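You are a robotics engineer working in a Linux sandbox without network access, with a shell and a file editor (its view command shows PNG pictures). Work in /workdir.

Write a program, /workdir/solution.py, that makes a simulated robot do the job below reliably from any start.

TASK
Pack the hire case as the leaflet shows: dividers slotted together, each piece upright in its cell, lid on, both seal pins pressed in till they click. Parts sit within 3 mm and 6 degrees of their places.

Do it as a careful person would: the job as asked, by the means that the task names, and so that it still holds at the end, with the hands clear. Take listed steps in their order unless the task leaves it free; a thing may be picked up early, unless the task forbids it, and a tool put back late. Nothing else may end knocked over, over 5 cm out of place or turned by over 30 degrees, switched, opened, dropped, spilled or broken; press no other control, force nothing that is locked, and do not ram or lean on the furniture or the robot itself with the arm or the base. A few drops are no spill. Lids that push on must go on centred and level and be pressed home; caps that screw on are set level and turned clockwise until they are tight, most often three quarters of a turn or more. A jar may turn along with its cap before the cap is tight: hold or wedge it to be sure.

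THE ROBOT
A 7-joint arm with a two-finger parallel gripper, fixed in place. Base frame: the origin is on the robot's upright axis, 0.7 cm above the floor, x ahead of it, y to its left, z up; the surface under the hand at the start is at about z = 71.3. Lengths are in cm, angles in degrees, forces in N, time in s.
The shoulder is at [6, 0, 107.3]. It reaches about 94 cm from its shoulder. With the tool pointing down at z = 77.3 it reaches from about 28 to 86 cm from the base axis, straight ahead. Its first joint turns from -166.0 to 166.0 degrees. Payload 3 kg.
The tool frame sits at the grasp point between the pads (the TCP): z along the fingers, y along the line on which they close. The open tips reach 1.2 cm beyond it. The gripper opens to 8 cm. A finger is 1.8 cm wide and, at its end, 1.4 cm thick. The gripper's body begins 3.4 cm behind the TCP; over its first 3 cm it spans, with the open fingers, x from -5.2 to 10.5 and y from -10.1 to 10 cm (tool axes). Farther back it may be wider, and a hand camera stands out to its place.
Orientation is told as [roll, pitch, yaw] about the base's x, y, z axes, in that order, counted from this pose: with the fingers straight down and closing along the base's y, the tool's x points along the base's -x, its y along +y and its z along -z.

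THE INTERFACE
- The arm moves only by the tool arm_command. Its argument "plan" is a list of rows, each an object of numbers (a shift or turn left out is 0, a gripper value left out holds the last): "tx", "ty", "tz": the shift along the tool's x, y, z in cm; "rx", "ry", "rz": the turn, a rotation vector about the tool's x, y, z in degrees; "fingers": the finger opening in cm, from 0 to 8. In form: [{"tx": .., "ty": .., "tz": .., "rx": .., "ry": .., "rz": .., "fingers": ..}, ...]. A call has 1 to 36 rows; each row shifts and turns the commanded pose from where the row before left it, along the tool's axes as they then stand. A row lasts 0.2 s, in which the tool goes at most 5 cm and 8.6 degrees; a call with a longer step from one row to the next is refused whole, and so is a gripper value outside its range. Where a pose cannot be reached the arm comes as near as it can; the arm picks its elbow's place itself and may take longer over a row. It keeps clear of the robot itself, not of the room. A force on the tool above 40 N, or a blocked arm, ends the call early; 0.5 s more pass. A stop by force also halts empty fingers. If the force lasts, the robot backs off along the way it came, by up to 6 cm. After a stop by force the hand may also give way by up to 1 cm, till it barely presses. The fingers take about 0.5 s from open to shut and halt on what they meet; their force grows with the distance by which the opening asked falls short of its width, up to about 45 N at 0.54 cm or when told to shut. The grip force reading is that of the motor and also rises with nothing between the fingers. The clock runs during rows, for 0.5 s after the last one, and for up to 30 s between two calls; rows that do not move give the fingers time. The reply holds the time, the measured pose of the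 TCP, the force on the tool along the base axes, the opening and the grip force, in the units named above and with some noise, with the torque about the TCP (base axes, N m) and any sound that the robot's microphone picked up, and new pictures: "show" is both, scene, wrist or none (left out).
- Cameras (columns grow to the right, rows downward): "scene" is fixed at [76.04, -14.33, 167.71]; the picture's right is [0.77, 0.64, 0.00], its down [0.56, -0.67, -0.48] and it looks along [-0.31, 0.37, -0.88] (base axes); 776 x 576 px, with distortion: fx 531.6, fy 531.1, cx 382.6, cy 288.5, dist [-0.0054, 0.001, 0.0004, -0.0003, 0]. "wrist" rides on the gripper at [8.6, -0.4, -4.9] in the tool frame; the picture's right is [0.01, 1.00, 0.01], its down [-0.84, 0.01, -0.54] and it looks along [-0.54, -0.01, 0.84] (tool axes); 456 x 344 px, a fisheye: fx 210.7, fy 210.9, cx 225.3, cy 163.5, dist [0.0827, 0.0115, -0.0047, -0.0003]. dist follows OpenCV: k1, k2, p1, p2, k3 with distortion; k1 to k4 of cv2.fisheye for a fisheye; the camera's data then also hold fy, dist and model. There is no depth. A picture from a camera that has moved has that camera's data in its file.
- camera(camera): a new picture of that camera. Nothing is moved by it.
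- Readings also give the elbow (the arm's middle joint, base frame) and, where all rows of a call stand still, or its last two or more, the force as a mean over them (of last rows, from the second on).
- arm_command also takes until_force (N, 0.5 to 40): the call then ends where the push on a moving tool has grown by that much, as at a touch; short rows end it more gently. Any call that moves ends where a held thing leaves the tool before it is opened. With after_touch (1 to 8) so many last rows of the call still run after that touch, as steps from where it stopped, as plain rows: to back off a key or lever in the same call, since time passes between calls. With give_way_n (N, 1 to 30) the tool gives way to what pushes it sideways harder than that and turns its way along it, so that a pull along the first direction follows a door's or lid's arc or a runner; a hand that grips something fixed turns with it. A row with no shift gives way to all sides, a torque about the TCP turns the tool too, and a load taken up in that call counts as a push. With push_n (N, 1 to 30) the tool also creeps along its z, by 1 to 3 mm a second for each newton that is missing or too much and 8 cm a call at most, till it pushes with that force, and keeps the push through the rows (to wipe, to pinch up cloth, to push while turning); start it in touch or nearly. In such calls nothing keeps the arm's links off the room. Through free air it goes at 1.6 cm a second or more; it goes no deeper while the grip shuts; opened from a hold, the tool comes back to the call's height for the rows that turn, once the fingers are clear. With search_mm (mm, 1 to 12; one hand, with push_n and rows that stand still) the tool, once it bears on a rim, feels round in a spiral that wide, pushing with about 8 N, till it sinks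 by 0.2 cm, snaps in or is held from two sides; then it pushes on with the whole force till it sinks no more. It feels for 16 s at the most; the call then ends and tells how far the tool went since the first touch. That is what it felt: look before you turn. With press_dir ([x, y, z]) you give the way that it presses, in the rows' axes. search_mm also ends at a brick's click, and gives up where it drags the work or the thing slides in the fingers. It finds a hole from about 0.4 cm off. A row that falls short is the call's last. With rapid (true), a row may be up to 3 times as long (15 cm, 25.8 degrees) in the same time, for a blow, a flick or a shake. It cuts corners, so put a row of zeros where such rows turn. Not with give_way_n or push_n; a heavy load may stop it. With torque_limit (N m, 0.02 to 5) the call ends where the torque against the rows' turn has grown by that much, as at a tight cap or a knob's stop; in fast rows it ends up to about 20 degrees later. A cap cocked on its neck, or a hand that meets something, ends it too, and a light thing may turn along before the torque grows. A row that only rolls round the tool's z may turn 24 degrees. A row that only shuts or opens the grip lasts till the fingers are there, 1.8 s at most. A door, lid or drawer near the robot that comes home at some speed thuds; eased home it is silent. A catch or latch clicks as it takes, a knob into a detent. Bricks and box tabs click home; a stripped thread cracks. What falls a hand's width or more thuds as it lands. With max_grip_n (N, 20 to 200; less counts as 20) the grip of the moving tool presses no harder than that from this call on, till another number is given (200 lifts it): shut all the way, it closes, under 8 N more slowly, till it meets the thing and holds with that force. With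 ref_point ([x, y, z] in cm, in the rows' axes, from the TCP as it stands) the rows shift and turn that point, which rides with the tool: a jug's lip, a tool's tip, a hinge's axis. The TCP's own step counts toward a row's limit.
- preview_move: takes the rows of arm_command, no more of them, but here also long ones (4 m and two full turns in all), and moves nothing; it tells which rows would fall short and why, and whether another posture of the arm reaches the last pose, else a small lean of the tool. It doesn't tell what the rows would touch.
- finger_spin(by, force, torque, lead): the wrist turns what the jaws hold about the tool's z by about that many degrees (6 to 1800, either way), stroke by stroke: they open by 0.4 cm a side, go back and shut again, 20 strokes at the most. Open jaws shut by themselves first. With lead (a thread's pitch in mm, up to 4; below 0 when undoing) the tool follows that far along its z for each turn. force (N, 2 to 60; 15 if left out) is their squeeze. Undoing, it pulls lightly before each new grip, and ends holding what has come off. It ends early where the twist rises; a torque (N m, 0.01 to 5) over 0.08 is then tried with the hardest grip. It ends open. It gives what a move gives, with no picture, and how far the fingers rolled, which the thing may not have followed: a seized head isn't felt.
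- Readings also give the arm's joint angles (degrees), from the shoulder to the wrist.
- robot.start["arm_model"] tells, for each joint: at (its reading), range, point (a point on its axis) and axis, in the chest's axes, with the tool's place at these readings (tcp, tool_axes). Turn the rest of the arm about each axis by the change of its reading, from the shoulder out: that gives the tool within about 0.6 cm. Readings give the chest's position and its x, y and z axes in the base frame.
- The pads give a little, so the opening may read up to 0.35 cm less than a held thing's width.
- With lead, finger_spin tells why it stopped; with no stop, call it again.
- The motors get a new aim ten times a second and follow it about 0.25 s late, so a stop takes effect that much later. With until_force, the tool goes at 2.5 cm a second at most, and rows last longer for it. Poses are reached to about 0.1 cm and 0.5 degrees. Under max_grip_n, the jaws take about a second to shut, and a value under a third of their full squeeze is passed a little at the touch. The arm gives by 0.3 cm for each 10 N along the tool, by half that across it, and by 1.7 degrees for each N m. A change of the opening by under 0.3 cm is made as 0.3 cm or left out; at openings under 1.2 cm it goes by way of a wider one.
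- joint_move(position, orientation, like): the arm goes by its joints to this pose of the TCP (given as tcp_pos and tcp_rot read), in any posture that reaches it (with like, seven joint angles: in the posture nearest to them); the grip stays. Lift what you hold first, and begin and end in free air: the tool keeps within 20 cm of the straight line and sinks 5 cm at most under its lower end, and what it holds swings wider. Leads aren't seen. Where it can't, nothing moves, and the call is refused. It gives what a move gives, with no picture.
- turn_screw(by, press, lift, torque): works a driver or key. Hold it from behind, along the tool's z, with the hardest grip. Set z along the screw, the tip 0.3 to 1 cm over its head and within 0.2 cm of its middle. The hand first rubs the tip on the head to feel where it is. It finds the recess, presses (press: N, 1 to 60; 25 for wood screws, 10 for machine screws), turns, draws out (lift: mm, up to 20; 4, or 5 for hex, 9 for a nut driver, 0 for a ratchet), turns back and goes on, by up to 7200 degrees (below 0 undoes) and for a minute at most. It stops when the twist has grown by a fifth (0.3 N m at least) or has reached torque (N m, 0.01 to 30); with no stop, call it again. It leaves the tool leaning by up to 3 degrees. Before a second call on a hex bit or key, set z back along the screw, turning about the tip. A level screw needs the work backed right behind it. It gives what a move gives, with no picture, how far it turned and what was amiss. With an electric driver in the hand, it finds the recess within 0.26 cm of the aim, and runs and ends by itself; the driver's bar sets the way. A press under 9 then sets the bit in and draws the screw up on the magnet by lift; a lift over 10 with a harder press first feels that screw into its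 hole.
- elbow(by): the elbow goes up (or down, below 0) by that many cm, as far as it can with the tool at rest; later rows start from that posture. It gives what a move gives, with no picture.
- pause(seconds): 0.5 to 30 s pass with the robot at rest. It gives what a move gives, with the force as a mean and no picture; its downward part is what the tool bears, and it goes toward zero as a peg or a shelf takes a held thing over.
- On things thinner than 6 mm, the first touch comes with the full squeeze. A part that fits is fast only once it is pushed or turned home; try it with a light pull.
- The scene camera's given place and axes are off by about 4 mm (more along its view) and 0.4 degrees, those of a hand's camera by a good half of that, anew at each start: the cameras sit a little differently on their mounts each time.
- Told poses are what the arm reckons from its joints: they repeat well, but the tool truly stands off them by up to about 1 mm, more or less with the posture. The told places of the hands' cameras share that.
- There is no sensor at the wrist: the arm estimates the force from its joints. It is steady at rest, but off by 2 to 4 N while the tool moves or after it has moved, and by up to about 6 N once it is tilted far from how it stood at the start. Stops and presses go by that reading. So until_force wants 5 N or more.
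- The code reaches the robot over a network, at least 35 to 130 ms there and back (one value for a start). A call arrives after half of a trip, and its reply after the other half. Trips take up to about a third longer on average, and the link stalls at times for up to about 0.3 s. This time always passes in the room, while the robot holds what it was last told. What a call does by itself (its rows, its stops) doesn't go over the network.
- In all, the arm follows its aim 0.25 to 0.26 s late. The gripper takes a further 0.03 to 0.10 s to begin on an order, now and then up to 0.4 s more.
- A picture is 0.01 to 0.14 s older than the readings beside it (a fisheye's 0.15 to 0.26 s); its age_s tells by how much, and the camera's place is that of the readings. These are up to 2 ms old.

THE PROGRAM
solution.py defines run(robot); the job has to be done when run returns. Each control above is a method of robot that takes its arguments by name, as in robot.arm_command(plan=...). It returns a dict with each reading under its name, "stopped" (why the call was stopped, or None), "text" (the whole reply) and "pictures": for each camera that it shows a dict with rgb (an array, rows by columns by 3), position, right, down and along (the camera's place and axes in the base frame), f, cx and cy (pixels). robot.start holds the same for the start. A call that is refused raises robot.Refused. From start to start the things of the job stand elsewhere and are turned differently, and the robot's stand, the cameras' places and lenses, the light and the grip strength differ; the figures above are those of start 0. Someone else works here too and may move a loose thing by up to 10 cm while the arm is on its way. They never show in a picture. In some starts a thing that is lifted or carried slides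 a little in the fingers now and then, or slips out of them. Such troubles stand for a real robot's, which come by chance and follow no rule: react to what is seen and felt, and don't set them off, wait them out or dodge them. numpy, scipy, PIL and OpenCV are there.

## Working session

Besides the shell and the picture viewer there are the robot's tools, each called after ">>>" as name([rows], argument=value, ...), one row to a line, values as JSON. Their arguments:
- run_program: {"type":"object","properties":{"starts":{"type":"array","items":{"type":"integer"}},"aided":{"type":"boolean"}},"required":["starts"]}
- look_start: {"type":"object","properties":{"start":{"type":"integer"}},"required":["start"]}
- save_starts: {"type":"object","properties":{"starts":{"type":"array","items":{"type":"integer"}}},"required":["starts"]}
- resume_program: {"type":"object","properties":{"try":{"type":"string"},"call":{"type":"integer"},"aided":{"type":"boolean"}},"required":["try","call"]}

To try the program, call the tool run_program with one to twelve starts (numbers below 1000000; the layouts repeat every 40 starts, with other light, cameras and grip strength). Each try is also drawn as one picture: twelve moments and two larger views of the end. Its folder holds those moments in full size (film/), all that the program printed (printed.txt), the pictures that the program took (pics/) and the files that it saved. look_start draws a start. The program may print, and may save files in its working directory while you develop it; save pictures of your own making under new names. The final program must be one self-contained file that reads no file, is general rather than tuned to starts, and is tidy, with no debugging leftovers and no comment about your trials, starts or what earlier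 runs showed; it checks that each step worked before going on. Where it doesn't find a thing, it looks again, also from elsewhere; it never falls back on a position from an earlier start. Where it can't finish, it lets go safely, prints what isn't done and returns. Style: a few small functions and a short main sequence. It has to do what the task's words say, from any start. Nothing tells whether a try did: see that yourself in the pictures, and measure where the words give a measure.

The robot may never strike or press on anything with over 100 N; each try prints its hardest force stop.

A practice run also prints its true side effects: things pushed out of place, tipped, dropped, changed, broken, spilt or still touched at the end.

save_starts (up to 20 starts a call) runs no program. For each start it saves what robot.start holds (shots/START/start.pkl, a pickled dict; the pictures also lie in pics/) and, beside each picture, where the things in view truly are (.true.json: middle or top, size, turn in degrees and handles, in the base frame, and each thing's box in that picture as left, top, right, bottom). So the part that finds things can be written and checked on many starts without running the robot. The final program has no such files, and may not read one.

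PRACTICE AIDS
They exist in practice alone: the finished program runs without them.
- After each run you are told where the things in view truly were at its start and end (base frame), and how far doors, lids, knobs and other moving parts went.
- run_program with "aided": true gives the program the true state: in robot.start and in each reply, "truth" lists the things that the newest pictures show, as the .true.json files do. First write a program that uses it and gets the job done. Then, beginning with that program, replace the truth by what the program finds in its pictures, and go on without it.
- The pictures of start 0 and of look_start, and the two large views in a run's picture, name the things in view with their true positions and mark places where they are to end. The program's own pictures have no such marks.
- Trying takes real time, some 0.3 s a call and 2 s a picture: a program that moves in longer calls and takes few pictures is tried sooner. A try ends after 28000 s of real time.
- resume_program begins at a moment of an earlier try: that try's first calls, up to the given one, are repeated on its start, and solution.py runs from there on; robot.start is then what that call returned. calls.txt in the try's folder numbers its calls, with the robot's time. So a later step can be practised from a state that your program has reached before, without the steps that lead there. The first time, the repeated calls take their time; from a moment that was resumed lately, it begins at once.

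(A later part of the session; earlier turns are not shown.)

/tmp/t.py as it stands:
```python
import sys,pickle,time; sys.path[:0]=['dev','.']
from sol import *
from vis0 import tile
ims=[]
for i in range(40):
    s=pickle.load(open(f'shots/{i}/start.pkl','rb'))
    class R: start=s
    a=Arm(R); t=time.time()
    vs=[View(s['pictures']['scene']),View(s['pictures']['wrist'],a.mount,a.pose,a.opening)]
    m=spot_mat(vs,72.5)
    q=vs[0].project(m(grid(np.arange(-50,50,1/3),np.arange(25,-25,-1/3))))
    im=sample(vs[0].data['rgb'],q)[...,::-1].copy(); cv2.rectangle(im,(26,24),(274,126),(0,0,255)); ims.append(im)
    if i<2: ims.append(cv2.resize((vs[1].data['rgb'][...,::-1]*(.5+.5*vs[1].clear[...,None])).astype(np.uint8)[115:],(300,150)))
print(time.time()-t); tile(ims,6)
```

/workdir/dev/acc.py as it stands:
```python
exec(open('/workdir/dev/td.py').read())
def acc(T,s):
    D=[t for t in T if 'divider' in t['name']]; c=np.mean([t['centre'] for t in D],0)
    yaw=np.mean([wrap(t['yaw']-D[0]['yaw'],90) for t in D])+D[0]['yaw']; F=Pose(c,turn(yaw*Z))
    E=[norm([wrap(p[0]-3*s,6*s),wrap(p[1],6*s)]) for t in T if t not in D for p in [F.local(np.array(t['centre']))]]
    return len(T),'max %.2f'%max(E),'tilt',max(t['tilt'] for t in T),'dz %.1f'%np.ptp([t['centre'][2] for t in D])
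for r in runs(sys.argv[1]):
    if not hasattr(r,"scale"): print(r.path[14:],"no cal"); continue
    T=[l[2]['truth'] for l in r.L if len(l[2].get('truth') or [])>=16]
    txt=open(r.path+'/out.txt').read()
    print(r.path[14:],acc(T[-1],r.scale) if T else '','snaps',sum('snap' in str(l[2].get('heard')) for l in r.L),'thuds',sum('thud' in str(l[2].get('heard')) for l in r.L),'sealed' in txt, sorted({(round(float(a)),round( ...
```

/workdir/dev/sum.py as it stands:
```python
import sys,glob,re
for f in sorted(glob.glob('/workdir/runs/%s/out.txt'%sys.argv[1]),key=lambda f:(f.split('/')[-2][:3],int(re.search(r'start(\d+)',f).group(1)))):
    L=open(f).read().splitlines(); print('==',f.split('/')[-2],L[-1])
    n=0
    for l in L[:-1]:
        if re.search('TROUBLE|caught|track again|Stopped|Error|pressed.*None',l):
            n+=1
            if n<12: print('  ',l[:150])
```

>>> run_program(starts=[100,101,102,103,104,105,106,107,108,109,110,112], aided=true)

```text
start 100: the program ran to its end; ended at 1369 s after 549 calls; force stops 0; side effects: none; picture: runs/042_start100/film.png
truly, at the start (base frame, cm): long divider middle [19.5, 50.1, 73.9], turned 132.0 degrees; long divider middle [21.4, 51.8, 73.9], turned 132.0 degrees; short divider middle [13.8, 45.1, 73.9], turned 132.0 degrees; short divider middle [15.7, 46.7, 73.9], turned 132.0 degrees; short divider middle [19.6, 47.1, 73.9], turned 134.0 degrees; shot glass middle [68.0, 34.7, 74.4], turned 17.0 degrees; shot glass middle [42.8, 6.9, 74.7], turned 15.0 degrees; shot glass middle [75.5, 3.3, 74.4], turned 99.0 degrees; shot glass middle [65.9, -5.4, 74.4], turned 35.0 degrees; votive glass middle [37.1, 14.2, 74.6], turned 169.0 degrees; votive glass middle [78.5,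 22.8, 74.6], turned -161.0 degrees; votive glass middle [62.7, 11.7, 74.9], turned -172.0 degrees; votive glass middle [60.1, -10.1, 74.3], turned 40.0 degrees; sauce pot middle [82.8, 13.1, 74.6], turned 52.0 degrees; sauce pot middle [53.7, -4.6, 74.5], turned 20.0 degrees; sauce pot middle [42.2, 17.9, 74.8], turned -93.0 degrees
truly, at the end (base frame, cm): long divider middle [45.9, 33.5, 74.3], turned 132.0 degrees; long divider middle [50.2, 37.4, 74.3], turned 132.0 degrees; short divider middle [44.2, 39.8, 74.3], turned 42.0 degrees; short divider middle [52.0, 31.2, 74.3], turned 42.0 degrees; short divider middle [48.1, 35.5, 74.3], turned 42.0 degrees; shot glass middle [45.6, 29.4, 75.4], turned 28.0 degrees; shot glass middle [54.4, 37.3, 75.4], turned 42.0 degrees; shot glass middle [50.5, 41.6, 75.4], turned 142.0 degrees; shot glass middle [41.8, 33.7, 75.4], turned 77.0 degrees; votive glass middle [50.0, 33.3, 75.3], turned -178.0 degrees; votive glass middle [42.1, 42.0, 75.3], turned -134.0 degrees; votive glass middle [46.1, 37.7, 75.3], turned -145.0 degrees; votive glass middle [54.1, 28.9, 75.3], turned 109.0 degrees; sauce pot middle [49.6, 25.0, 75.2], turned 125.0 degrees; sauce pot middle [37.9, 38.0, 75.2], turned 65.0 degrees; sauce pot middle [58.4, 33.0, 75.2], turned -81.0 degrees
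cpu 43 calls 550 pics 158

start 101: the program ran to its end; ended at 1668 s after 620 calls; force stops 0; side effects: none; picture: runs/042_start101/film.png
truly, at the start (base frame, cm): long divider middle [32.5, 52.1, 75.0], turned 130.0 degrees; long divider middle [34.5, 53.8, 75.0], turned 130.0 degrees; short divider middle [28.3, 46.2, 75.0], turned 130.0 degrees; short divider middle [28.5, 48.8, 75.0], turned 130.0 degrees; short divider middle [30.5, 50.4, 75.0], turned 130.0 degrees; shot glass middle [79.9, 32.9, 76.1], turned -46.0 degrees; shot glass middle [69.7, -4.4, 76.1], turned -164.0 degrees; shot glass middle [58.6, 10.1, 76.1], turned -124.0 degrees; shot glass middle [69.1, 15.9, 76.1], turned 109.0 degrees; votive glass middle [89.0, 22.2, 76.0], turned -17.0 degrees; votive glass middle [51.4, 21.8, 76.0], turned -32.0 degrees; votive glass middle [79.9, 18.2, 76.0], turned -109.0 degrees; votive glass middle [49.8, 17.3, 76.0], turned -142.0 degrees; sauce pot middle [82.3, 24.0, 75.9], turned -125.0 degrees; sauce pot middle [76.2, 3.9, 75.9], turned -149.0 degrees; sauce pot middle [87.9, 9.3, 75.9], turned 44.0 degrees
truly, at the end (base frame, cm): long divider middle [59.1, 34.3, 75.4], turned 130.0 degrees; long divider middle [63.7, 38.2, 75.4], turned 130.0 degrees; short divider middle [65.4, 31.7, 75.4], turned 41.0 degrees; short divider middle [57.5, 40.9, 75.4], turned 40.0 degrees; short divider middle [61.4, 36.3, 75.4], turned 41.0 degrees; shot glass middle [58.8, 30.1, 76.5], turned -5.0 degrees; shot glass middle [54.9, 34.7, 76.5], turned -78.0 degrees; shot glass middle [68.0, 37.9, 76.5], turned -98.0 degrees; shot glass middle [64.0, 42.5, 76.5], turned 135.0 degrees; votive glass middle [67.2, 29.5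, 76.4], turned -52.0 degrees; votive glass middle [59.5, 38.7, 76.4], turned -22.0 degrees; votive glass middle [55.6, 43.2, 76.4], turned -83.0 degrees; votive glass middle [63.2, 34.0, 76.4], turned -117.0 degrees; sauce pot middle [50.9, 39.2, 76.3], turned -99.0 degrees; sauce pot middle [60.2, 47.1, 76.3], turned -108.0 degrees; sauce pot middle [62.6, 25.4, 76.3], turned 84.0 degrees
cpu 58 calls 621 pics 226

start 102: the program ran to its end; ended at 1896 s after 752 calls; force stops 0; side effects: none; picture: runs/042_start102/film.png
truly, at the start (base frame, cm): long divider middle [30.4, 50.3, 74.5], turned 132.0 degrees; long divider middle [32.3, 52.0, 74.5], turned 132.0 degrees; short divider middle [24.7, 45.1, 74.5], turned 132.0 degrees; short divider middle [26.6, 46.9, 74.5], turned 132.0 degrees; short divider middle [28.5, 48.6, 74.5], turned -47.0 degrees; shot glass middle [43.0, 22.9, 75.5], turned -49.0 degrees; shot glass middle [53.7, 8.2, 75.2], turned -155.0 degrees; shot glass middle [91.0, 13.1, 75.5], turned 50.0 degrees; shot glass middle [64.9, 8.2, 75.5], turned 101.0 degrees; votive glass middle [66.9, -1.6, 75.4], turned 104.0 degrees; votive glass middle [54.1, 19.6, 75.4], turned -8.0 degrees; votive glass middle [93.3, 20.3, 75.1], turned -91.0 degrees; votive glass middle [74.1, 3.4, 75.4], turned 61.0 degrees; sauce pot middle [77.6, 14.9, 75.3], turned 113.0 degrees; sauce pot middle [84.8, 29.1, 74.8], turned -16.0 degrees; sauce pot middle [82.8, 17.6, 75.3], turned 17.0 degrees
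truly, at the end (base frame, cm): long divider middle [57.1, 33.8, 74.9], turned 133.0 degrees; long divider middle [61.3, 37.8, 74.9], turned 133.0 degrees; short divider middle [59.2, 35.8, 74.9], turned 44.0 degrees; short divider middle [55.2, 40.0, 74.9], turned 43.0 degrees; short divider middle [63.3, 31.6, 74.9], turned -136.0 degrees; shot glass middle [52.8, 33.9, 75.9], turned -30.0 degrees; shot glass middle [61.5, 41.9, 75.9], turned -126.0 degrees; shot glass middle [65.5, 37.7, 75.9], turned 92.0 degrees; shot glass middle [56.9, 29.6, 75.9], turned 129.0 degrees; votive glass middle [53.1, 42.1, 75.8], turned 148.0 degrees; votive glass middle [61.2, 33.8, 75.8], turned 20.0 degrees; votive glass middle [65.2, 29.4, 75.8], turned -91.0 degrees; votive glass middle [57.1, 38.0, 75.8], turned 104.0 degrees; sauce pot middle [69.6, 33.5, 75.7], turned 149.0 degrees; sauce pot middle [61.0, 25.3, 75.7], turned 43.0 degrees; sauce pot middle [48.8, 38.1, 75.7], turned 73.0 degrees
cpu 66 calls 753 pics 242

start 103: the program ran to its end; ended at 1278 s after 536 calls; force stops 0; side effects: none; picture: runs/042_start103/film.png
truly, at the start (base frame, cm): long divider middle [29.3, 46.6, 75.1], turned 133.0 degrees; long divider middle [32.5, 48.6, 75.1], turned 134.0 degrees; short divider middle [24.1, 40.8, 75.1], turned 126.0 degrees; short divider middle [25.5, 43.1, 75.1], turned 133.0 degrees; short divider middle [27.4, 44.8, 75.1], turned 133.0 degrees; shot glass middle [40.6, 17.6, 75.8], turned 133.0 degrees; shot glass middle [70.6, -13.4, 75.6], turned -138.0 degrees; shot glass middle [79.6, 2.7, 76.1], turned 143.0 degrees; shot glass middle [63.7, 0.8, 76.1], turned -2.0 degrees; votive glass middle [64.5, 12.4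, 76.0], turned -73.0 degrees; votive glass middle [77.5, -7.1, 75.5], turned 21.0 degrees; votive glass middle [92.4, 15.6, 75.8], turned -164.0 degrees; votive glass middle [51.7, 16.1, 76.0], turned 82.0 degrees; sauce pot middle [82.3, 22.8, 75.9], turned 159.0 degrees; sauce pot middle [76.8, 9.7, 75.9], turned -49.0 degrees; sauce pot middle [52.8, 9.5, 75.9], turned 23.0 degrees
truly, at the end (base frame, cm): long divider middle [55.9, 29.9, 75.4], turned 132.0 degrees; long divider middle [60.2, 33.7, 75.4], turned 132.0 degrees; short divider middle [58.0, 31.8, 75.5], turned 42.0 degrees; short divider middle [54.2, 36.2, 75.5], turned 42.0 degrees; short divider middle [62.0, 27.4, 75.5], turned 42.0 degrees; shot glass middle [64.4, 33.5, 76.5], turned 149.0 degrees; shot glass middle [51.8, 30.1, 76.5], turned -81.0 degrees; shot glass middle [55.5, 25.7, 76.5], turned 169.0 degrees; shot glass middle [60.5, 37.9, 76.5], turned 40.0 degrees; votive glass middle [52.2, 38.3, 76.4], turned -46.0 degrees; votive glass middle [59.9, 29.7, 76.4], turned 63.0 degrees; votive glass middle [63.9, 25.3, 76.4], turned 20.0 degrees; votive glass middle [56.1, 34.1, 76.4], turned 109.0 degrees; sauce pot middle [56.6, 42.2, 76.3], turned -174.0 degrees; sauce pot middle [59.5, 21.4, 76.3], turned -23.0 degrees; sauce pot middle [68.2, 29.1, 76.3], turned 50.0 degrees
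cpu 47 calls 537 pics 152

start 104: the program ran to its end; ended at 1394 s after 563 calls; force stops 0; side effects: none; picture: runs/042_start104/film.png
truly, at the start (base frame, cm): long divider middle [39.1, 39.5, 74.4], turned 98.0 degrees; long divider middle [40.7, 40.7, 74.4], turned 97.0 degrees; short divider middle [29.9, 37.4, 74.4], turned 90.0 degrees; short divider middle [32.7, 39.7, 74.4], turned -83.0 degrees; short divider middle [35.4, 40.0, 74.4], turned 97.0 degrees; shot glass middle [37.4, -10.6, 75.5], turned 29.0 degrees; shot glass middle [41.1, -1.6, 75.5], turned -42.0 degrees; shot glass middle [65.8, 14.2, 75.5], turned -51.0 degrees; shot glass middle [66.6, -28.6, 75.5], turned 175.0 degrees; votive glass middle [37.7, -22.1, 75.4], turned -69.0 degrees; votive glass middle [68.9, -12.6, 75.4], turned 42.0 degrees; votive glass middle [34.9, -2.9, 75.4], turned 76.0 degrees; votive glass middle [57.8, -20.2, 75.4], turned 50.0 degrees; sauce pot middle [47.9, -13.1, 75.3], turned -58.0 degrees; sauce pot middle [55.9, -32.0, 75.0], turned 32.0 degrees; sauce pot middle [42.2, -29.4, 75.3], turned 62.0 degrees
truly, at the end (base frame, cm): long divider middle [50.8, 10.4, 74.8], turned 97.0 degrees; long divider middle [56.9, 11.2, 74.8], turned 97.0 degrees; short divider middle [53.8, 10.8, 74.8], turned 8.0 degrees; short divider middle [54.7, 4.7, 74.8], turned -172.0 degrees; short divider middle [53.1, 16.9, 74.8], turned 7.0 degrees; shot glass middle [60.4, 8.5, 75.9], turned 52.0 degrees; shot glass middle [59.7, 14.6, 75.9], turned -35.0 degrees; shot glass middle [48.1, 7.0, 75.9], turned -14.0 degrees; shot glass middle [47.3, 13.2, 75.9], turned -149.0 degrees; votive glass middle [54.2, 7.8, 75.8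], turned -77.0 degrees; votive glass middle [52.6, 19.9, 75.8], turned 65.0 degrees; votive glass middle [55.0, 1.5, 75.8], turned 143.0 degrees; votive glass middle [53.5, 13.9, 75.8], turned 74.0 degrees; sauce pot middle [61.1, 2.4, 75.7], turned -20.0 degrees; sauce pot middle [48.9, 0.8, 75.7], turned 145.0 degrees; sauce pot middle [46.6, 19.1, 75.7], turned 114.0 degrees
cpu 54 calls 564 pics 166

start 105: the program ran to its end; ended at 1361 s after 554 calls; force stops 0; side effects: none; picture: runs/042_start105/film.png
truly, at the start (base frame, cm): long divider middle [27.9, 50.0, 74.7], turned 129.0 degrees; long divider middle [30.0, 51.7, 74.7], turned 129.0 degrees; short divider middle [20.9, 43.9, 74.7], turned 125.0 degrees; short divider middle [23.8, 46.7, 74.7], turned 129.0 degrees; short divider middle [25.9, 48.4, 74.7], turned 129.0 degrees; shot glass middle [62.3, 9.2, 75.7], turned -14.0 degrees; shot glass middle [64.5, -7.5, 75.7], turned -69.0 degrees; shot glass middle [49.9, 14.8, 75.7], turned 155.0 degrees; shot glass middle [41.6, 20.4, 75.7], turned -24.0 degrees; votive glass middle [80.7, -1.3, 75.4], turned -59.0 degrees; votive glass middle [72.3, 13.4, 75.6], turned 104.0 degrees; votive glass middle [79.4, 28.0, 75.4], turned -1.0 degrees; votive glass middle [87.5, 6.8, 75.6], turned 149.0 degrees; sauce pot middle [76.9, 4.7, 75.5], turned 46.0 degrees; sauce pot middle [73.9, -7.4, 75.2], turned -21.0 degrees; sauce pot middle [56.6, 3.6, 75.5], turned 169.0 degrees
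truly, at the end (base frame, cm): long divider middle [59.1, 35.1, 75.0], turned 129.0 degrees; long divider middle [54.3, 31.3, 75.0], turned 129.0 degrees; short divider middle [56.8, 33.2, 75.0], turned 39.0 degrees; short divider middle [52.9, 38.0, 75.0], turned 38.0 degrees; short divider middle [60.5, 28.5, 75.0], turned 39.0 degrees; shot glass middle [50.1, 31.7, 76.1], turned 10.0 degrees; shot glass middle [53.8, 26.9, 76.1], turned -30.0 degrees; shot glass middle [63.4, 34.6, 76.1], turned 178.0 degrees; shot glass middle [59.6, 39.4, 76.1], turned -15.0 degrees; votive glass middle [54.8, 35.5, 76.0], turned 58.0 degrees; votive glass middle [50.9, 40.3, 76.0], turned 127.0 degrees; votive glass middle [58.6, 30.9, 76.0], turned 22.0 degrees; votive glass middle [62.4, 26.1, 76.0], turned 175.0 degrees; sauce pot middle [55.7, 44.1, 75.9], turned 85.0 degrees; sauce pot middle [46.2, 36.5, 75.9], turned 93.0 degrees; sauce pot middle [67.3, 29.9, 75.9], turned -152.0 degrees
cpu 45 calls 555 pics 169

start 106: the program ran to its end; ended at 1313 s after 532 calls; force stops 0; side effects: none; picture: runs/042_start106/film.png
truly, at the start (base frame, cm): long divider middle [17.3, 41.5, 75.6], turned -43.0 degrees; long divider middle [19.2, 43.5, 75.6], turned 137.0 degrees; short divider middle [11.8, 35.6, 75.6], turned 137.0 degrees; short divider middle [13.6, 37.6, 75.6], turned 142.0 degrees; short divider middle [15.5, 39.6, 75.6], turned 137.0 degrees; shot glass middle [44.7, 3.0, 76.7], turned 123.0 degrees; shot glass middle [59.0, -0.1, 76.7], turned -126.0 degrees; shot glass middle [48.0, -3.3, 76.4], turned 137.0 degrees; shot glass middle [68.9, -4.7, 76.7], turned -82.0 degrees; votive glass middle [28.0, 18.4, 76.6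], turned -110.0 degrees; votive glass middle [65.3, 14.9, 76.6], turned 99.0 degrees; votive glass middle [64.4, -13.2, 76.6], turned -30.0 degrees; votive glass middle [70.2, 28.5, 76.3], turned 105.0 degrees; sauce pot middle [76.1, 19.9, 76.5], turned -60.0 degrees; sauce pot middle [42.8, 14.3, 76.5], turned -170.0 degrees; sauce pot middle [62.7, 7.6, 76.5], turned -116.0 degrees
truly, at the end (base frame, cm): long divider middle [46.4, 26.4, 76.0], turned -43.0 degrees; long divider middle [50.6, 30.9, 76.0], turned 137.0 degrees; short divider middle [43.9, 32.9, 76.0], turned 47.0 degrees; short divider middle [53.0, 24.4, 76.0], turned 47.0 degrees; short divider middle [48.4, 28.6, 76.0], turned 47.0 degrees; shot glass middle [42.0, 26.2, 77.1], turned 140.0 degrees; shot glass middle [50.4, 35.3, 77.1], turned -79.0 degrees; shot glass middle [46.4, 22.0, 77.1], turned -176.0 degrees; shot glass middle [54.9, 31.1, 77.1], turned -35.0 degrees; votive glass middle [55.2, 22.4, 77.0], turned -109.0 degrees; votive glass middle [50.7, 26.7, 77.0], turned 130.0 degrees; votive glass middle [41.7, 35.1, 77.0], turned 32.0 degrees; votive glass middle [46.2, 30.8, 77.0], turned 122.0 degrees; sauce pot middle [37.4, 30.5, 76.9], turned -43.0 degrees; sauce pot middle [45.9, 39.5, 76.9], turned -139.0 degrees; sauce pot middle [59.4, 26.9, 76.9], turned -64.0 degrees
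cpu 44 calls 533 pics 166

start 107: the program ran to its end; ended at 1368 s after 528 calls; force stops 0; side effects: none; picture: runs/042_start107/film.png
truly, at the start (base frame, cm): long divider middle [16.1, 44.4, 75.0], turned 140.0 degrees; long divider middle [17.0, 45.9, 75.0], turned 140.0 degrees; short divider middle [10.5, 38.1, 75.0], turned 140.0 degrees; short divider middle [12.1, 40.0, 75.0], turned 140.0 degrees; short divider middle [13.7, 42.0, 75.0], turned -39.0 degrees; shot glass middle [59.1, 18.5, 76.0], turned -25.0 degrees; shot glass middle [64.3, -6.7, 75.8], turned 62.0 degrees; shot glass middle [71.2, -1.8, 75.4], turned 40.0 degrees; shot glass middle [51.8, 47.2, 75.4], turned 15.0 degrees; votive glass middle [56.4, 10.2, 75.9], turned -46.0 degrees; votive glass middle [37.9, 15.7, 75.9], turned -99.0 degrees; votive glass middle [75.8, 10.9, 75.9], turned -110.0 degrees; votive glass middle [47.9, 10.2, 75.9], turned 115.0 degrees; sauce pot middle [75.9, 26.9, 75.6], turned -24.0 degrees; sauce pot middle [71.2, 14.1, 75.8], turned 165.0 degrees; sauce pot middle [80.4, 19.3, 75.8], turned -43.0 degrees
truly, at the end (base frame, cm): long divider middle [47.8, 36.0, 75.3], turned 140.0 degrees; long divider middle [44.1, 31.5, 75.3], turned 140.0 degrees; short divider middle [45.9, 33.8, 75.3], turned 51.0 degrees; short divider middle [41.4, 37.5, 75.3], turned 51.0 degrees; short divider middle [50.5, 30.1, 75.3], turned -130.0 degrees; shot glass middle [47.3, 40.2, 76.4], turned 11.0 degrees; shot glass middle [39.9, 31.1, 76.4], turned 143.0 degrees; shot glass middle [44.4, 27.3, 76.4], turned 135.0 degrees; shot glass middle [51.8, 36.5, 76.4], turned 35.0 degrees; votive glass middle [43.6, 35.6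, 76.3], turned -11.0 degrees; votive glass middle [39.0, 39.4, 76.3], turned -79.0 degrees; votive glass middle [48.1, 31.9, 76.3], turned -18.0 degrees; votive glass middle [52.6, 28.3, 76.3], turned 62.0 degrees; sauce pot middle [48.9, 23.7, 76.2], turned 12.0 degrees; sauce pot middle [56.4, 32.7, 76.2], turned -159.0 degrees; sauce pot middle [42.7, 43.9, 76.2], turned -8.0 degrees
cpu 56 calls 529 pics 169

start 108: the program ran to its end; ended at 1680 s after 664 calls; force stops 1, the hardest at 40 N; side effects: none; picture: runs/042_start108/film.png
truly, at the start (base frame, cm): long divider middle [12.5, 52.1, 75.1], turned 136.0 degrees; long divider middle [14.3, 54.0, 75.1], turned 136.0 degrees; short divider middle [7.1, 46.5, 75.1], turned 136.0 degrees; short divider middle [8.9, 48.4, 75.1], turned 136.0 degrees; short divider middle [11.9, 49.2, 75.1], turned 135.0 degrees; shot glass middle [44.2, 14.9, 76.2], turned 131.0 degrees; shot glass middle [59.7, 13.0, 76.2], turned -74.0 degrees; shot glass middle [68.1, 28.0, 76.2], turned 118.0 degrees; shot glass middle [36.7, 23.7, 76.2], turned 142.0 degrees; votive glass middle [60.9, 19.6, 76.1], turned 124.0 degrees; votive glass middle [71.4, 21.0, 76.1], turned -177.0 degrees; votive glass middle [47.4, 2.5, 75.8], turned -48.0 degrees; votive glass middle [80.0, 17.2, 75.5], turned -104.0 degrees; sauce pot middle [62.6, 4.4, 76.0], turned 21.0 degrees; sauce pot middle [52.3, 10.2, 76.0], turned -55.0 degrees; sauce pot middle [69.9, 7.8, 75.7], turned 42.0 degrees
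truly, at the end (base frame, cm): long divider middle [40.4, 37.2, 75.5], turned 135.0 degrees; long divider middle [44.6, 41.5, 75.5], turned 135.0 degrees; short divider middle [46.7, 35.2, 75.5], turned 45.0 degrees; short divider middle [38.3, 43.6, 75.5], turned 46.0 degrees; short divider middle [42.5, 39.4, 75.5], turned 45.0 degrees; shot glass middle [36.1, 37.2, 76.5], turned 161.0 degrees; shot glass middle [44.6, 45.7, 76.5], turned -44.0 degrees; shot glass middle [48.8, 41.5, 76.5], turned 129.0 degrees; shot glass middle [40.4, 33.0, 76.5], turned 143.0 degrees; votive glass middle [48.8, 33.1, 76.4], turned 110.0 degrees; votive glass middle [36.1, 45.6, 76.5], turned -147.0 degrees; votive glass middle [40.4, 41.5, 76.5], turned -3.0 degrees; votive glass middle [44.7, 37.3, 76.5], turned -74.0 degrees; sauce pot middle [32.0, 41.4, 76.4], turned 67.0 degrees; sauce pot middle [40.3, 49.9, 76.4], turned -24.0 degrees; sauce pot middle [44.7, 28.8, 76.4], turned 131.0 degrees
cpu 71 calls 665 pics 241

start 109: the program ran to its end; ended at 1504 s after 613 calls; force stops 0; side effects: none; picture: runs/042_start109/film.png
truly, at the start (base frame, cm): long divider middle [25.7, 48.7, 74.3], turned 131.0 degrees; long divider middle [27.7, 50.4, 74.3], turned 131.0 degrees; short divider middle [19.7, 41.8, 74.3], turned 127.0 degrees; short divider middle [21.8, 45.3, 74.3], turned 131.0 degrees; short divider middle [21.6, 48.5, 74.3], turned 132.0 degrees; shot glass middle [73.4, 17.5, 75.4], turned 145.0 degrees; shot glass middle [74.9, -4.5, 75.1], turned -33.0 degrees; shot glass middle [43.8, 11.7, 75.2], turned 18.0 degrees; shot glass middle [82.8, 23.1, 75.1], turned 63.0 degrees; votive glass middle [55.2, 1.3, 75.3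], turned 129.0 degrees; votive glass middle [72.6, 33.9, 75.0], turned 32.0 degrees; votive glass middle [68.1, -10.7, 74.7], turned -44.0 degrees; votive glass middle [53.1, 10.5, 75.3], turned 72.0 degrees; sauce pot middle [59.7, -7.3, 74.9], turned 166.0 degrees; sauce pot middle [73.4, 1.3, 75.2], turned 65.0 degrees; sauce pot middle [83.1, 3.7, 75.0], turned -115.0 degrees
truly, at the end (base frame, cm): long divider middle [57.0, 35.0, 74.7], turned 131.0 degrees; long divider middle [52.5, 31.0, 74.7], turned 131.0 degrees; short divider middle [54.7, 33.0, 74.7], turned 41.0 degrees; short divider middle [50.8, 37.5, 74.7], turned 41.0 degrees; short divider middle [58.7, 28.5, 74.7], turned 41.0 degrees; shot glass middle [57.3, 39.2, 75.7], turned 171.0 degrees; shot glass middle [48.1, 31.3, 75.7], turned 83.0 degrees; shot glass middle [61.2, 34.7, 75.7], turned 45.0 degrees; shot glass middle [52.1, 26.6, 75.7], turned 104.0 degrees; votive glass middle [48.8, 39.8, 75.6], turned 170.0 degrees; votive glass middle [56.6, 30.7, 75.6], turned 47.0 degrees; votive glass middle [60.6, 26.3, 75.6], turned 14.0 degrees; votive glass middle [52.8, 35.3, 75.6], turned 99.0 degrees; sauce pot middle [65.2, 30.1, 75.6], turned -137.0 degrees; sauce pot middle [53.4, 43.7, 75.6], turned 108.0 degrees; sauce pot middle [56.1, 22.1, 75.6], turned -26.0 degrees
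cpu 52 calls 614 pics 179

start 110: the program ran to its end; ended at 1894 s after 671 calls; force stops 0; side effects: none; picture: runs/042_start110/film.png
truly, at the start (base frame, cm): long divider middle [21.8, 56.2, 73.7], turned 131.0 degrees; long divider middle [23.8, 57.9, 73.7], turned 131.0 degrees; short divider middle [15.9, 51.1, 73.7], turned 131.0 degrees; short divider middle [17.9, 52.8, 73.7], turned 131.0 degrees; short divider middle [19.8, 54.5, 73.7], turned 131.0 degrees; shot glass middle [71.7, 33.1, 74.7], turned 140.0 degrees; shot glass middle [85.5, 16.6, 74.5], turned -98.0 degrees; shot glass middle [59.3, 5.6, 74.7], turned -133.0 degrees; shot glass middle [48.2, 17.6, 74.7], turned 20.0 degrees; votive glass middle [53.7, 2.2, 74.4], turned 9.0 degrees; votive glass middle [82.5, 25.8, 74.4], turned -28.0 degrees; votive glass middle [75.4, 14.0, 74.6], turned -155.0 degrees; votive glass middle [69.4, 20.0, 74.6], turned 157.0 degrees; sauce pot middle [65.6, 25.4, 74.5], turned 115.0 degrees; sauce pot middle [68.8, 9.8, 74.5], turned 153.0 degrees; sauce pot middle [58.0, 17.5, 74.5], turned 161.0 degrees
truly, at the end (base frame, cm): long divider middle [52.9, 43.0, 74.1], turned 131.0 degrees; long divider middle [48.4, 39.1, 74.1], turned 131.0 degrees; short divider middle [50.6, 41.1, 74.1], turned 41.0 degrees; short divider middle [46.7, 45.6, 74.1], turned 41.0 degrees; short divider middle [54.5, 36.6, 74.1], turned 42.0 degrees; shot glass middle [53.3, 47.2, 75.1], turned 152.0 degrees; shot glass middle [48.2, 34.7, 75.1], turned -26.0 degrees; shot glass middle [57.1, 42.8, 75.1], turned -87.0 degrees; shot glass middle [44.1, 39.4, 75.1], turned 31.0 degrees; votive glass middle [44.6, 47.6, 75.0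], turned 52.0 degrees; votive glass middle [56.5, 34.2, 75.0], turned -91.0 degrees; votive glass middle [52.6, 38.8, 75.0], turned -128.0 degrees; votive glass middle [48.7, 43.3, 75.0], turned 169.0 degrees; sauce pot middle [40.1, 43.8, 74.9], turned 138.0 degrees; sauce pot middle [61.2, 38.2, 74.9], turned 180.0 degrees; sauce pot middle [52.1, 30.3, 74.9], turned 16.0 degrees
cpu 60 calls 672 pics 298

start 112: the program ran to its end; ended at 1527 s after 461 calls; force stops 0; side effects: none; picture: runs/042_start112/film.png
truly, at the start (base frame, cm): long divider middle [19.7, 64.4, 74.6], turned 136.0 degrees; long divider middle [21.6, 66.4, 74.6], turned 136.0 degrees; short divider middle [14.3, 58.7, 74.6], turned 136.0 degrees; short divider middle [15.0, 61.9, 74.6], turned 130.0 degrees; short divider middle [19.2, 61.8, 74.6], turned 133.0 degrees; shot glass middle [41.2, 28.6, 75.4], turned -147.0 degrees; shot glass middle [74.7, 15.1, 75.3], turned -92.0 degrees; shot glass middle [44.1, 36.0, 75.7], turned -155.0 degrees; shot glass middle [87.7, 29.2, 75.4], turned -144.0 degrees; votive glass middle [70.4, 41.1, 75.6], turned 102.0 degrees; votive glass middle [69.2, 10.9, 75.4], turned 140.0 degrees; votive glass middle [59.1, 23.7, 75.6], turned -170.0 degrees; votive glass middle [68.3, 35.5, 75.6], turned 68.0 degrees; sauce pot middle [79.0, 20.9, 75.2], turned -52.0 degrees; sauce pot middle [56.1, 14.0, 75.2], turned 35.0 degrees; sauce pot middle [74.2, 24.7, 75.5], turned -53.0 degrees
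truly, at the end (base frame, cm): long divider middle [52.4, 53.9, 75.0], turned 137.0 degrees; long divider middle [48.3, 49.5, 75.0], turned 137.0 degrees; short divider middle [54.8, 47.5, 75.0], turned 46.0 degrees; short divider middle [45.9, 55.8, 75.0], turned 47.0 degrees; short divider middle [50.4, 51.6, 75.0], turned 47.0 degrees; shot glass middle [41.1, 28.6, 75.4], turned -147.0 degrees; shot glass middle [74.7, 15.1, 75.3], turned -92.0 degrees; shot glass middle [44.1, 36.0, 75.7], turned -155.0 degrees; shot glass middle [87.7, 29.2, 75.4], turned -144.0 degrees; votive glass middle [57.4, 53.7, 77.8], turned 112.0 degrees; votive glass middle [52.6, 49.6, 75.9], turned -125.0 degrees; votive glass middle [48.1, 53.7, 75.9], turned -65.0 degrees; votive glass middle [43.8, 58.0, 75.9], turned 85.0 degrees; sauce pot middle [79.0, 20.9, 75.2], turned -52.0 degrees; sauce pot middle [56.1, 14.0, 75.2], turned 35.0 degrees; sauce pot middle [74.2, 24.7, 75.5], turned -53.0 degrees
cpu 288 calls 462 pics 291
```

```bash
cd /workdir; python3 dev/sum.py '042_*'; python3 dev/acc.py '042_*'
```

```text
== 042_start100 cpu 43 calls 550 pics 158
== 042_start101 cpu 58 calls 621 pics 226
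   [412] TROUBLE stopped in row 5: the held thing left the tool; the commanded pose is now the measured one
== 042_start102 cpu 66 calls 753 pics 242
   [316] TROUBLE stopped in row 7: the held thing left the tool; the commanded pose is now the measured one
   [367] TROUBLE the shot glass has moved
   [485] TROUBLE stopped in row 5: the held thing left the tool; the commanded pose is now the measured one
   [636] TROUBLE a pose is out of reach
   [652] TROUBLE stopped in row 13: the held thing left the tool; the commanded pose is now the measured one
   [685]   pressed [-0.12 -0.42 -0.78] None
   [686] TROUBLE the pin doesn't click home
   [692]   pressed [ 0.05 -0.   -0.8 ] None
   [693] TROUBLE the pin doesn't click home
   [699]   pressed [-0.09 -0.01 -0.8 ] None
   [700] TROUBLE the pin doesn't click home
== 042_start103 cpu 47 calls 537 pics 152
== 042_start104 cpu 54 calls 564 pics 166
   [98]   caught [0.21 0.03 3.34]
== 042_start105 cpu 45 calls 555 pics 169
== 042_start106 cpu 44 calls 533 pics 166
   [170]   caught [0.19 0.02 3.45]
   [372] TROUBLE something is in the hand's way
== 042_start107 cpu 56 calls 529 pics 169
   [66]   caught [ 0.32 -0.08  3.45]
   [200] TROUBLE the fingers missed
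== 042_start108 cpu 71 calls 665 pics 241
   [100] TROUBLE stopped in row 4: the force on the tool passed its limit at 40 N (the readings are from after the stop); the commanded pose is now the m
   [134] TROUBLE stopped in row 5: the held thing left the tool; the commanded pose is now the measured one
   [165] TROUBLE the divider has moved
== 042_start109 cpu 52 calls 614 pics 179
   [56]   caught [0.22 0.03 3.79]
   [57]   caught [0.29 0.01 3.77]
   [450] TROUBLE stopped in row 1: the held thing left the tool; the commanded pose is now the measured one
   [500]   track again [0.06 0.1  0.  ] -0.07 0.84
== 042_start110 cpu 60 calls 672 pics 298
   [328] TROUBLE stopped in row 8: the held thing left the tool; the commanded pose is now the measured one
   [499] TROUBLE stopped in row 33: the held thing left the tool; the commanded pose is now the measured one
   [570] TROUBLE no loose pin is to be seen
   [586] TROUBLE no loose pin is to be seen
   [602] TROUBLE no loose pin is to be seen
   [618] TROUBLE no loose pin is to be seen
   [634] TROUBLE no loose pin is to be seen
   [650] TROUBLE no loose pin is to be seen
   [666] TROUBLE no loose pin is to be seen
   [668] Stopped because no loose pin is to be seen. Not done: seal pins.
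== 042_start112 cpu 288 calls 462 pics 291
   [99] TROUBLE something is in the hand's way
   [261] TROUBLE stopped in row 10: the held thing left the tool; the commanded pose is now the measured one
   [336] TROUBLE no votive glass is to be seen
   [356] TROUBLE no votive glass is to be seen
   [376] TROUBLE no votive glass is to be seen
   [396] TROUBLE no votive glass is to be seen
   [416] TROUBLE no votive glass is to be seen
   [436] TROUBLE no votive glass is to be seen
   [456] TROUBLE no votive glass is to be seen
   [458] Stopped because no votive glass is to be seen. Not done: pieces, lid, seal pins.
042_start100 (16, 'max 0.15', 'tilt', 0, 'dz 0.0') snaps 2 thuds 0 True [(21, -10), (23, -15)]
042_start101 (16, 'max 0.18', 'tilt', 0, 'dz 0.0') snaps 2 thuds 0 True []
042_start102 (16, 'max 0.15', 'tilt', 0, 'dz 0.0') snaps 1 thuds 1 False [(-15, -20), (16, -14)]
042_start103 (16, 'max 0.17', 'tilt', 0, 'dz 0.1') snaps 2 thuds 0 True [(-8, -23), (-2, -13)]
042_start104 (16, 'max 0.16', 'tilt', 0, 'dz 0.0') snaps 2 thuds 0 True [(-7, -13), (20, -14)]
042_start105 (16, 'max 0.15', 'tilt', 0, 'dz 0.0') snaps 2 thuds 0 True [(2, 12), (17, -7)]
042_start106 (16, 'max 0.17', 'tilt', 0, 'dz 0.0') snaps 2 thuds 0 True [(-22, -21), (30, -19)]
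042_start107 (16, 'max 0.21', 'tilt', 0, 'dz 0.0') snaps 2 thuds 0 True [(-15, -16), (-4, -18)]
042_start108 (16, 'max 0.10', 'tilt', 0, 'dz 0.0') snaps 2 thuds 0 True [(-17, -18), (-10, -24)]
042_start109 (16, 'max 0.20', 'tilt', 1, 'dz 0.0') snaps 2 thuds 0 True [(20, -10), (21, -6)]
042_start110 (16, 'max 0.27', 'tilt', 0, 'dz 0.0') snaps 1 thuds 0 False [(-30, -23), (11, -19)]
042_start112 (16, 'max 4.22', 'tilt', 45, 'dz 0.0') snaps 0 thuds 0 False [(-11, -22), (17, -25)]
```

```bash
cd /workdir && grep -n "" runs/042_start112/out.txt | sed -n '34,85p' | cut -c1-210
```

```text
34:[147] lid [-29.34   2.79  -0.15] 0 0.5 0.84
35:[152] store [-29.34   2.79  -0.15] [(17.4, -31.1, -19.9, 0.0), (17.4, -29.6, -14.3, 0.0), (17.4, -32.8, -17.0, 0.0)] 3
36:[155] divider 17.4 grasp [4.79 0.   3.31] 1.6 relook [0.02 0.05 0.  ] 1.0
37:[170]   down [-0.04 -0.04  0.03] [ 0.    0.3  -0.06] 0.3
38:[174]   seen [ 0.06  0.01 -0.02] [ 0.   -0.13 -0.  ] 1.0
39:[176] lid [-29.35   2.81  -0.13] 0 0.9 0.86
40:[181] store [-29.35   2.81  -0.13] [(17.4, -31.1, -19.9, 0.0), (17.4, -32.8, -17.0, 0.0)] 2
41:[184] divider 17.4 grasp [-4.79  0.    3.31] 1.6 relook [ 0.01 -0.01  0.  ] 1.0
42:[199]   down [ 0.08  0.03 -0.02] [-0.   -0.1  -0.04] 0.3
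43:[203]   seen [ 0.05 -0.03 -0.05] [ 0.   -0.02 -0.2 ] 1.0
44:[205] lid [-29.3    3.03  -0.19] 0 0.3 0.83
45:[210] store [-29.3    3.03  -0.19] [(17.4, -31.2, -19.7, 0.0)] 1
46:[213] divider 17.4 grasp [0.   0.   3.31] 1.6 relook [-0.03  0.02  0.  ] 1.0
47:[228]   down [ 0.03 -0.05 -0.01] [0.1  0.2  0.13] 0.3
48:[232]   seen [ 0.02  0.05 -0.04] [ 0.   -0.11  0.16] 1.0
49:[239] cups [('vo', 25.5, -14.3, 0, 0.81), ('vo', 41.0, -16.7, 14, 0.75), ('vo', 24.2, 0.6, 0, 0.73), ('vo', 21.8, 6.1, 0, 0.71), ('sa', 30.0, -22.8, 11, 0.79), ('sa', 35.4, 7.1, 0, 0.78), ('sa', 35.8, -3.1, 
50:[241] votive glass [24.16  0.58  0.  ] 0 grasp [72. 45.  0. -0.] 2.6 relook [ 0.03 -0.02] 0.73
51:[250]   down [ 0.14  0.05 -0.01] [ 0.12 -0.34 -0.1 ] 4.6
52:[253]   seen [-0.    0.13] 0.95 0.96
53:[255] votive glass [21.77  6.07  0.  ] 0 grasp [76. 42.  0. -0.] 2.6 relook [0.05 0.01] 0.79
54:[261] TROUBLE stopped in row 10: the held thing left the tool; the commanded pose is now the measured one
55:[265]   seen [ 0.02 -0.52] 0.2 0.28
56:[272] cups [('vo', 25.4, -14.4, 0, 0.81), ('vo', 41.0, -16.6, 14, 0.75), ('sa', 35.5, 7.0, 0, 0.81), ('sa', 35.8, -3.2, 0, 0.78), ('sa', 30.0, -22.8, 11, 0.78), ('sa', 41.3, -2.7, 14, 0.67), ('sh', 6.2, -15.
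57:[278] cups [('vo', 25.5, -14.3, 0, 0.82), ('vo', 41.0, -16.7, 13, 0.77), ('sa', 35.8, -3.2, 0, 0.86), ('sa', 35.5, 7.1, 0, 0.84), ('sa', 30.0, -22.9, 11, 0.8), ('sa', 41.3, -2.7, 13, 0.74), ('sh', 42.3, -9.9
58:[281] pin [ 26.55 -14.62   1.02] 73 90 0.27
59:[283] pin [ 26.3  -14.55   1.02] 41 90 0.31
60:[285] pin [ 17.29 -25.06   0.42] -21 90 1.0
61:[287] pin [ 17.37 -15.79   1.02] -1 90 0.96
62:[289] votive glass [ 25.47 -14.35   0.  ] 0 grasp [58. 51.  0. -0.] 2.6 relook [ 0.03 -0.06] 0.88
63:[298]   down [ 0.   -0.02 -0.02] [ 0.19 -0.05 -0.19] 4.3
64:[301]   seen [-0.05 -0.04] 0.91 0.95
65:[303] votive glass [ 40.99 -16.63  -0.34] 13 grasp [ 65. -11.   8.  -7.] 2.6 relook [ 0.08 -0.04] 0.81
66:[307]   drawn in [-3.55 -0.61  0.6 ]
67:[315]   down [ 0.1   0.03 -0.24] [ 0.39 -0.07  0.09] 4.58
68:[318]   seen [-0.01  0.07] 0.93 0.96
69:[325] cups [('sa', 35.4, 7.1, 0, 0.83), ('sa', 30.0, -22.8, 11, 0.77), ('sa', 35.8, -3.1, 0, 0.75), ('sa', 41.3, -2.6, 13, 0.69), ('sh', 6.3, -15.7, 0, 0.7), ('sh', 9.1, -22.5, 12, 0.62), ('sh', 43.1, -9.8, 
70:[331] cups [('sa', 35.4, 7.1, 0, 0.85), ('sa', 35.8, -3.2, 0, 0.84), ('sa', 30.0, -22.8, 11, 0.8), ('sa', 41.2, -2.6, 13, 0.75), ('sh', 42.3, -9.9, 9, 0.73), ('sh', 6.3, -15.7, 0, 0.69), ('sh', 9.1, -22.5, 1
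71:[334] pin [ 17.36 -15.74   1.02] -1 90 0.9
72:[336] pin [ 17.3  -25.03   0.42] -21 90 0.99
73:[336] TROUBLE no votive glass is to be seen
74:[338]   seen [-0.5  -0.47] 0.21 0.33
75:[345] cups [('sa', 35.4, 7.1, 0, 0.82), ('sa', 35.7, -3.1, 0, 0.78), ('sa', 29.9, -22.8, 11, 0.77), ('sa', 41.2, -2.6, 14, 0.66), ('sh', 6.2, -15.7, 0, 0.69), ('sh', 9.0, -22.5, 12, 0.62), ('sh', 43.1, -9.8,
76:[351] cups [('sa', 35.8, -3.2, 0, 0.86), ('sa', 35.4, 7.1, 0, 0.83), ('sa', 30.0, -22.8, 11, 0.79), ('sa', 41.2, -2.6, 13, 0.75), ('sh', 42.3, -9.8, 9, 0.72), ('sh', 6.2, -15.7, 0, 0.68), ('sh', 9.0, -22.5, 
77:[354] pin [ 17.34 -15.73   1.02] -1 90 0.95
78:[356] pin [ 17.26 -25.03   0.42] -21 90 0.99
79:[356] TROUBLE no votive glass is to be seen
80:[358]   seen [-0.53 -0.5 ] 0.24 0.31
81:[365] cups [('sa', 35.4, 7.1, 0, 0.81), ('sa', 29.9, -22.9, 11, 0.78), ('sa', 35.7, -3.1, 0, 0.77), ('sa', 41.2, -2.6, 14, 0.69), ('sh', 6.2, -15.7, 0, 0.69), ('sh', 9.0, -22.5, 12, 0.61), ('sh', 43.0, -9.8,
82:[371] cups [('sa', 35.8, -3.2, 0, 0.85), ('sa', 35.4, 7.1, 0, 0.85), ('sa', 29.9, -22.8, 11, 0.79), ('sa', 41.2, -2.6, 13, 0.75), ('sh', 42.3, -9.8, 9, 0.71), ('sh', 6.2, -15.7, 0, 0.68), ('sh', 9.0, -22.5, 
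83:[374] pin [ 17.33 -15.71   1.02] -1 90 0.98
84:[376] pin [ 17.25 -25.03   0.42] -21 90 0.99
85:[376] TROUBLE no votive glass is to be seen
```

```bash
cd /workdir; awk -F'[][]' '$2>=612' runs/042_start102/out.txt | cut -c1-170; echo; awk -F'[][]' '$2>=480 && $2<=590' runs/042_start110/out.txt | cut -c1-170; cat dev/td.py; ls runs/042_start112/film
```

```text
[612] pin [-15.06 -19.04   1.08] 30 88 0.97
[614]   grasp [ 0.5  -0.    0.62] [ 49.  45.  74. 115.  -0.   0.] 2.0 1.6 2.0 relook [-0.    0.01  0.1 ] 0.98
[618]   drawn in [0.69 0.73 0.6 ]
[622]   aside [ 28.19 -15.35   0.98] [  5.  61.  74. -22.  -1.  -2.]
[627]   down [0.14 0.02 0.04] [-0.1   0.18 -0.05] 1.93
[633] pin [ 28.25 -15.27   0.98] -151 90 1.0
[635]   grasp [0.6 0.  1.1] [  5.  60.  74. 157. -19. -46.] 2.0 3.0 0 relook [ 0.   -0.09 -0.04] 0.98
[636] TROUBLE a pose is out of reach
[638]   seen [-0.13  0.02  1.61] 0.13
[640]   lid at [ 0.02 -0.01 -0.05] 0.17 0.72
[643] pin [ 28.27 -15.28   0.98] -151 90 0.98
[645]   grasp [0.5 0.  0.6] [  5.  61.  74. 158.   0.  -0.] 2.0 1.6 2.0 relook [ 0.   -0.07  0.02] 1.0
[650]   aside [ 24.26 -15.28   0.98] [ 7. 60. 74.  5.  0. -0.]
[652] TROUBLE stopped in row 13: the held thing left the tool; the commanded pose is now the measured one
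[656]   seen [-0.18  0.01  1.67] 0.09
[658]   lid at [ 0.05 -0.03 -0.07] 0.16 0.74
[662] pin [ 22.74 -13.76   0.98] -20 90 0.91
[665]   grasp [0.6 0.  1.1] [  8.  60.  74. -75.  48.  13.] 2.0 3.0 0 relook [ 0.   -0.07  0.03] 1.0
[674]   down [0.08 0.04 0.55] [-0.23  0.2   0.16] 1.97
[678]   down [ 0.21 -0.01  0.01] [ 0.   -0.2   0.16] 1.97
[681]   seen [ 0.38 -0.04  1.22] 0.96
[685]   pressed [-0.12 -0.42 -0.78] None
[686] TROUBLE the pin doesn't click home
[688]   seen [0.45 0.1  1.13] 0.84
[692]   pressed [ 0.05 -0.   -0.8 ] None
[693] TROUBLE the pin doesn't click home
[695]   seen [0.39 0.16 0.94] 0.71
[699]   pressed [-0.09 -0.01 -0.8 ] None
[700] TROUBLE the pin doesn't click home
[702]   seen [0.36 0.18 0.9 ] 0.78
[706]   pressed [ 0.02 -0.05 -0.78] None
[707] TROUBLE the pin doesn't click home
[709]   seen [0.39 0.23 1.04] 0.87
[713]   pressed [ 0.02 -0.06 -0.75] None
[714] TROUBLE the pin doesn't click home
[716]   seen [0.33 0.23 0.84] 0.8
[720]   pressed [ 0.13 -0.06 -0.82] None
[721] TROUBLE the pin doesn't click home
[723]   seen [0.41 0.26 0.98] 0.8
[727]   pressed [ 0.01 -0.05 -0.79] None
[728] TROUBLE the pin doesn't click home
[730]   seen [0.32 0.29 0.84] 0.78
[734]   pressed [ 0.02 -0.06 -0.78] None
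[735] TROUBLE the pin doesn't click home
[737]   seen [0.4  0.28 0.95] 0.82
[741]   pressed [ 0.06 -0.07 -0.77] None
[742] TROUBLE the pin doesn't click home
[744]   seen [0.44 0.32 1.05] 0.78
[748]   pressed [-0.01  0.   -0.8 ] None
[749] TROUBLE the pin doesn't click home
[749] Stopped because the pin doesn't click home. Not done: seal pins.

[480]   aside [ 29.17 -15.36   1.  ] [ 10.  53.  73. -29.   1.   3.]
[485]   down [-0.04  0.04  0.04] [ 0.09 -0.09  0.08] 1.98
[491] pin [ 28.96 -15.2    1.  ] -150 90 0.99
[493]   grasp [0.6 0.  1.1] [ 11.  52.  73. 151. -24. -44.] 2.1 3.0 0 relook [ 0.   -0.01 -0.08] 1.0
[499] TROUBLE stopped in row 33: the held thing left the tool; the commanded pose is now the measured one
[503]   seen [-0.11 -0.19  1.71] 0.09
[505]   lid at [-0.    0.04 -0.08] 0.04 0.88
[509] pin [ 11.07 -19.     1.13] 27 88 0.98
[513] pin [-9.34  8.85  1.  ] -63 90 0.17
[515] pin [-8.48 10.74  0.96] 119 97 0.21
[521]   grasp [ 0.53  0.   -0.35] [28. 42. 73. 40.  0. -0.] 3.9 1.6 3.5 relook [ 0.    0.04 -0.05] 1.0
[526]   aside [ 25.18 -15.35   1.  ] [14. 51. 73. 58.  1.  1.]
[531]   down [ 0.17 -0.04 -0.02] [-0.16 -0.14  0.  ] 3.78
[537] pin [ 25.   -15.11   1.  ] 30 90 0.96
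[539]   grasp [0.6 0.  1.1] [ 13.  52.  73. -31.  26.  43.] 2.1 3.0 0 relook [ 0.   -0.05 -0.03] 1.0
[548]   down [ 0.04 -0.02  0.15] [-0.15  0.1   0.02] 1.95
[551]   seen [ 0.21 -0.02  1.46] 1.0
[555]   pressed [-0.01 -0.04 -0.05] snap
[558]   lid at [-0.02  0.03 -0.12] 0.16 0.81
[564] pin [-8.9   8.36  1.55] -41 180 0.18
[566] pin [-8.54 10.41  1.  ] 113 92 0.26
[570] TROUBLE no loose pin is to be seen
[572]   seen [-0.2   0.07  1.04] 0.13
[574]   lid at [ 0.    0.01 -0.11] 0.13 0.8
[580] pin [-8.81  8.35  1.55] -41 180 0.19
[582] pin [-9.11 10.34  0.99] 138 83 0.17
[586] TROUBLE no loose pin is to be seen
[588]   seen [-0.21  0.17  0.9 ] 0.13
[590]   lid at [ 0.04  0.02 -0.1 ] 0.17 0.81
exec(open('/workdir/dev/t.py').read())
import re
def surveys(r):
    out=[]
    for i in r.idx:
        if 'survey_store' in r.L[i][3]:
            if out and i-out[-1][-1]<=3 and all('survey_store' in r.L[j][3] for j in range(out[-1][-1],i)) and len(out[-1])<7: out[-1].append(i)
            else: out.append([i])
    return [o for o in out if len(o) in (4,7)]
def mat_of(r):
    m=re.search(r'mat \[(.*?)\]',open(r.path+'/out.txt').read()); return r.case@Pose(np.array(m.group(1).split(),float))
def tr(r,i,name='divider',ulim=-15):
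    T=[t for t in (r.L[i][2].get('truth') or []) if name in t['name'] and r.case.local(np.array(t['centre']))[0]<ulim]
    print(i,[(t['name'][:5],r.case.local(np.array(t['centre'])).round(2).tolist(),t.get('tilt')) for t in T])
def inhand(r,ids,name='divider'):
    for i in ids:
        o=r.L[i][2]
        if 'tcp_pos' not in o: continue
        T=[t for t in o.get('truth') or [] if name in t['name']]
        if T:
            t=min(T,key=lambda t:norm(np.subtract(t['centre'],o['tcp_pos']))); c=np.array(t['centre'])
            print(i,t['name'][:5],r.case.local(c).round(2),'yaw',round(wrap(t['yaw']-r.case.yaw,180),1),'tilt',t['tilt'],'tool',tool_of(o).local(c).round(2),np.round(np.subtract(t.get('foot_top_z',[0,0]),r.case.p[2]),1))
00_0s.png
01_39s.png
02_96s.png
03_143s.png
04_234s.png
05_338s.png
06_530s.png
07_730s.png
08_919s.png
09_1096s.png
10_1358s.png
11_1527s.png
```

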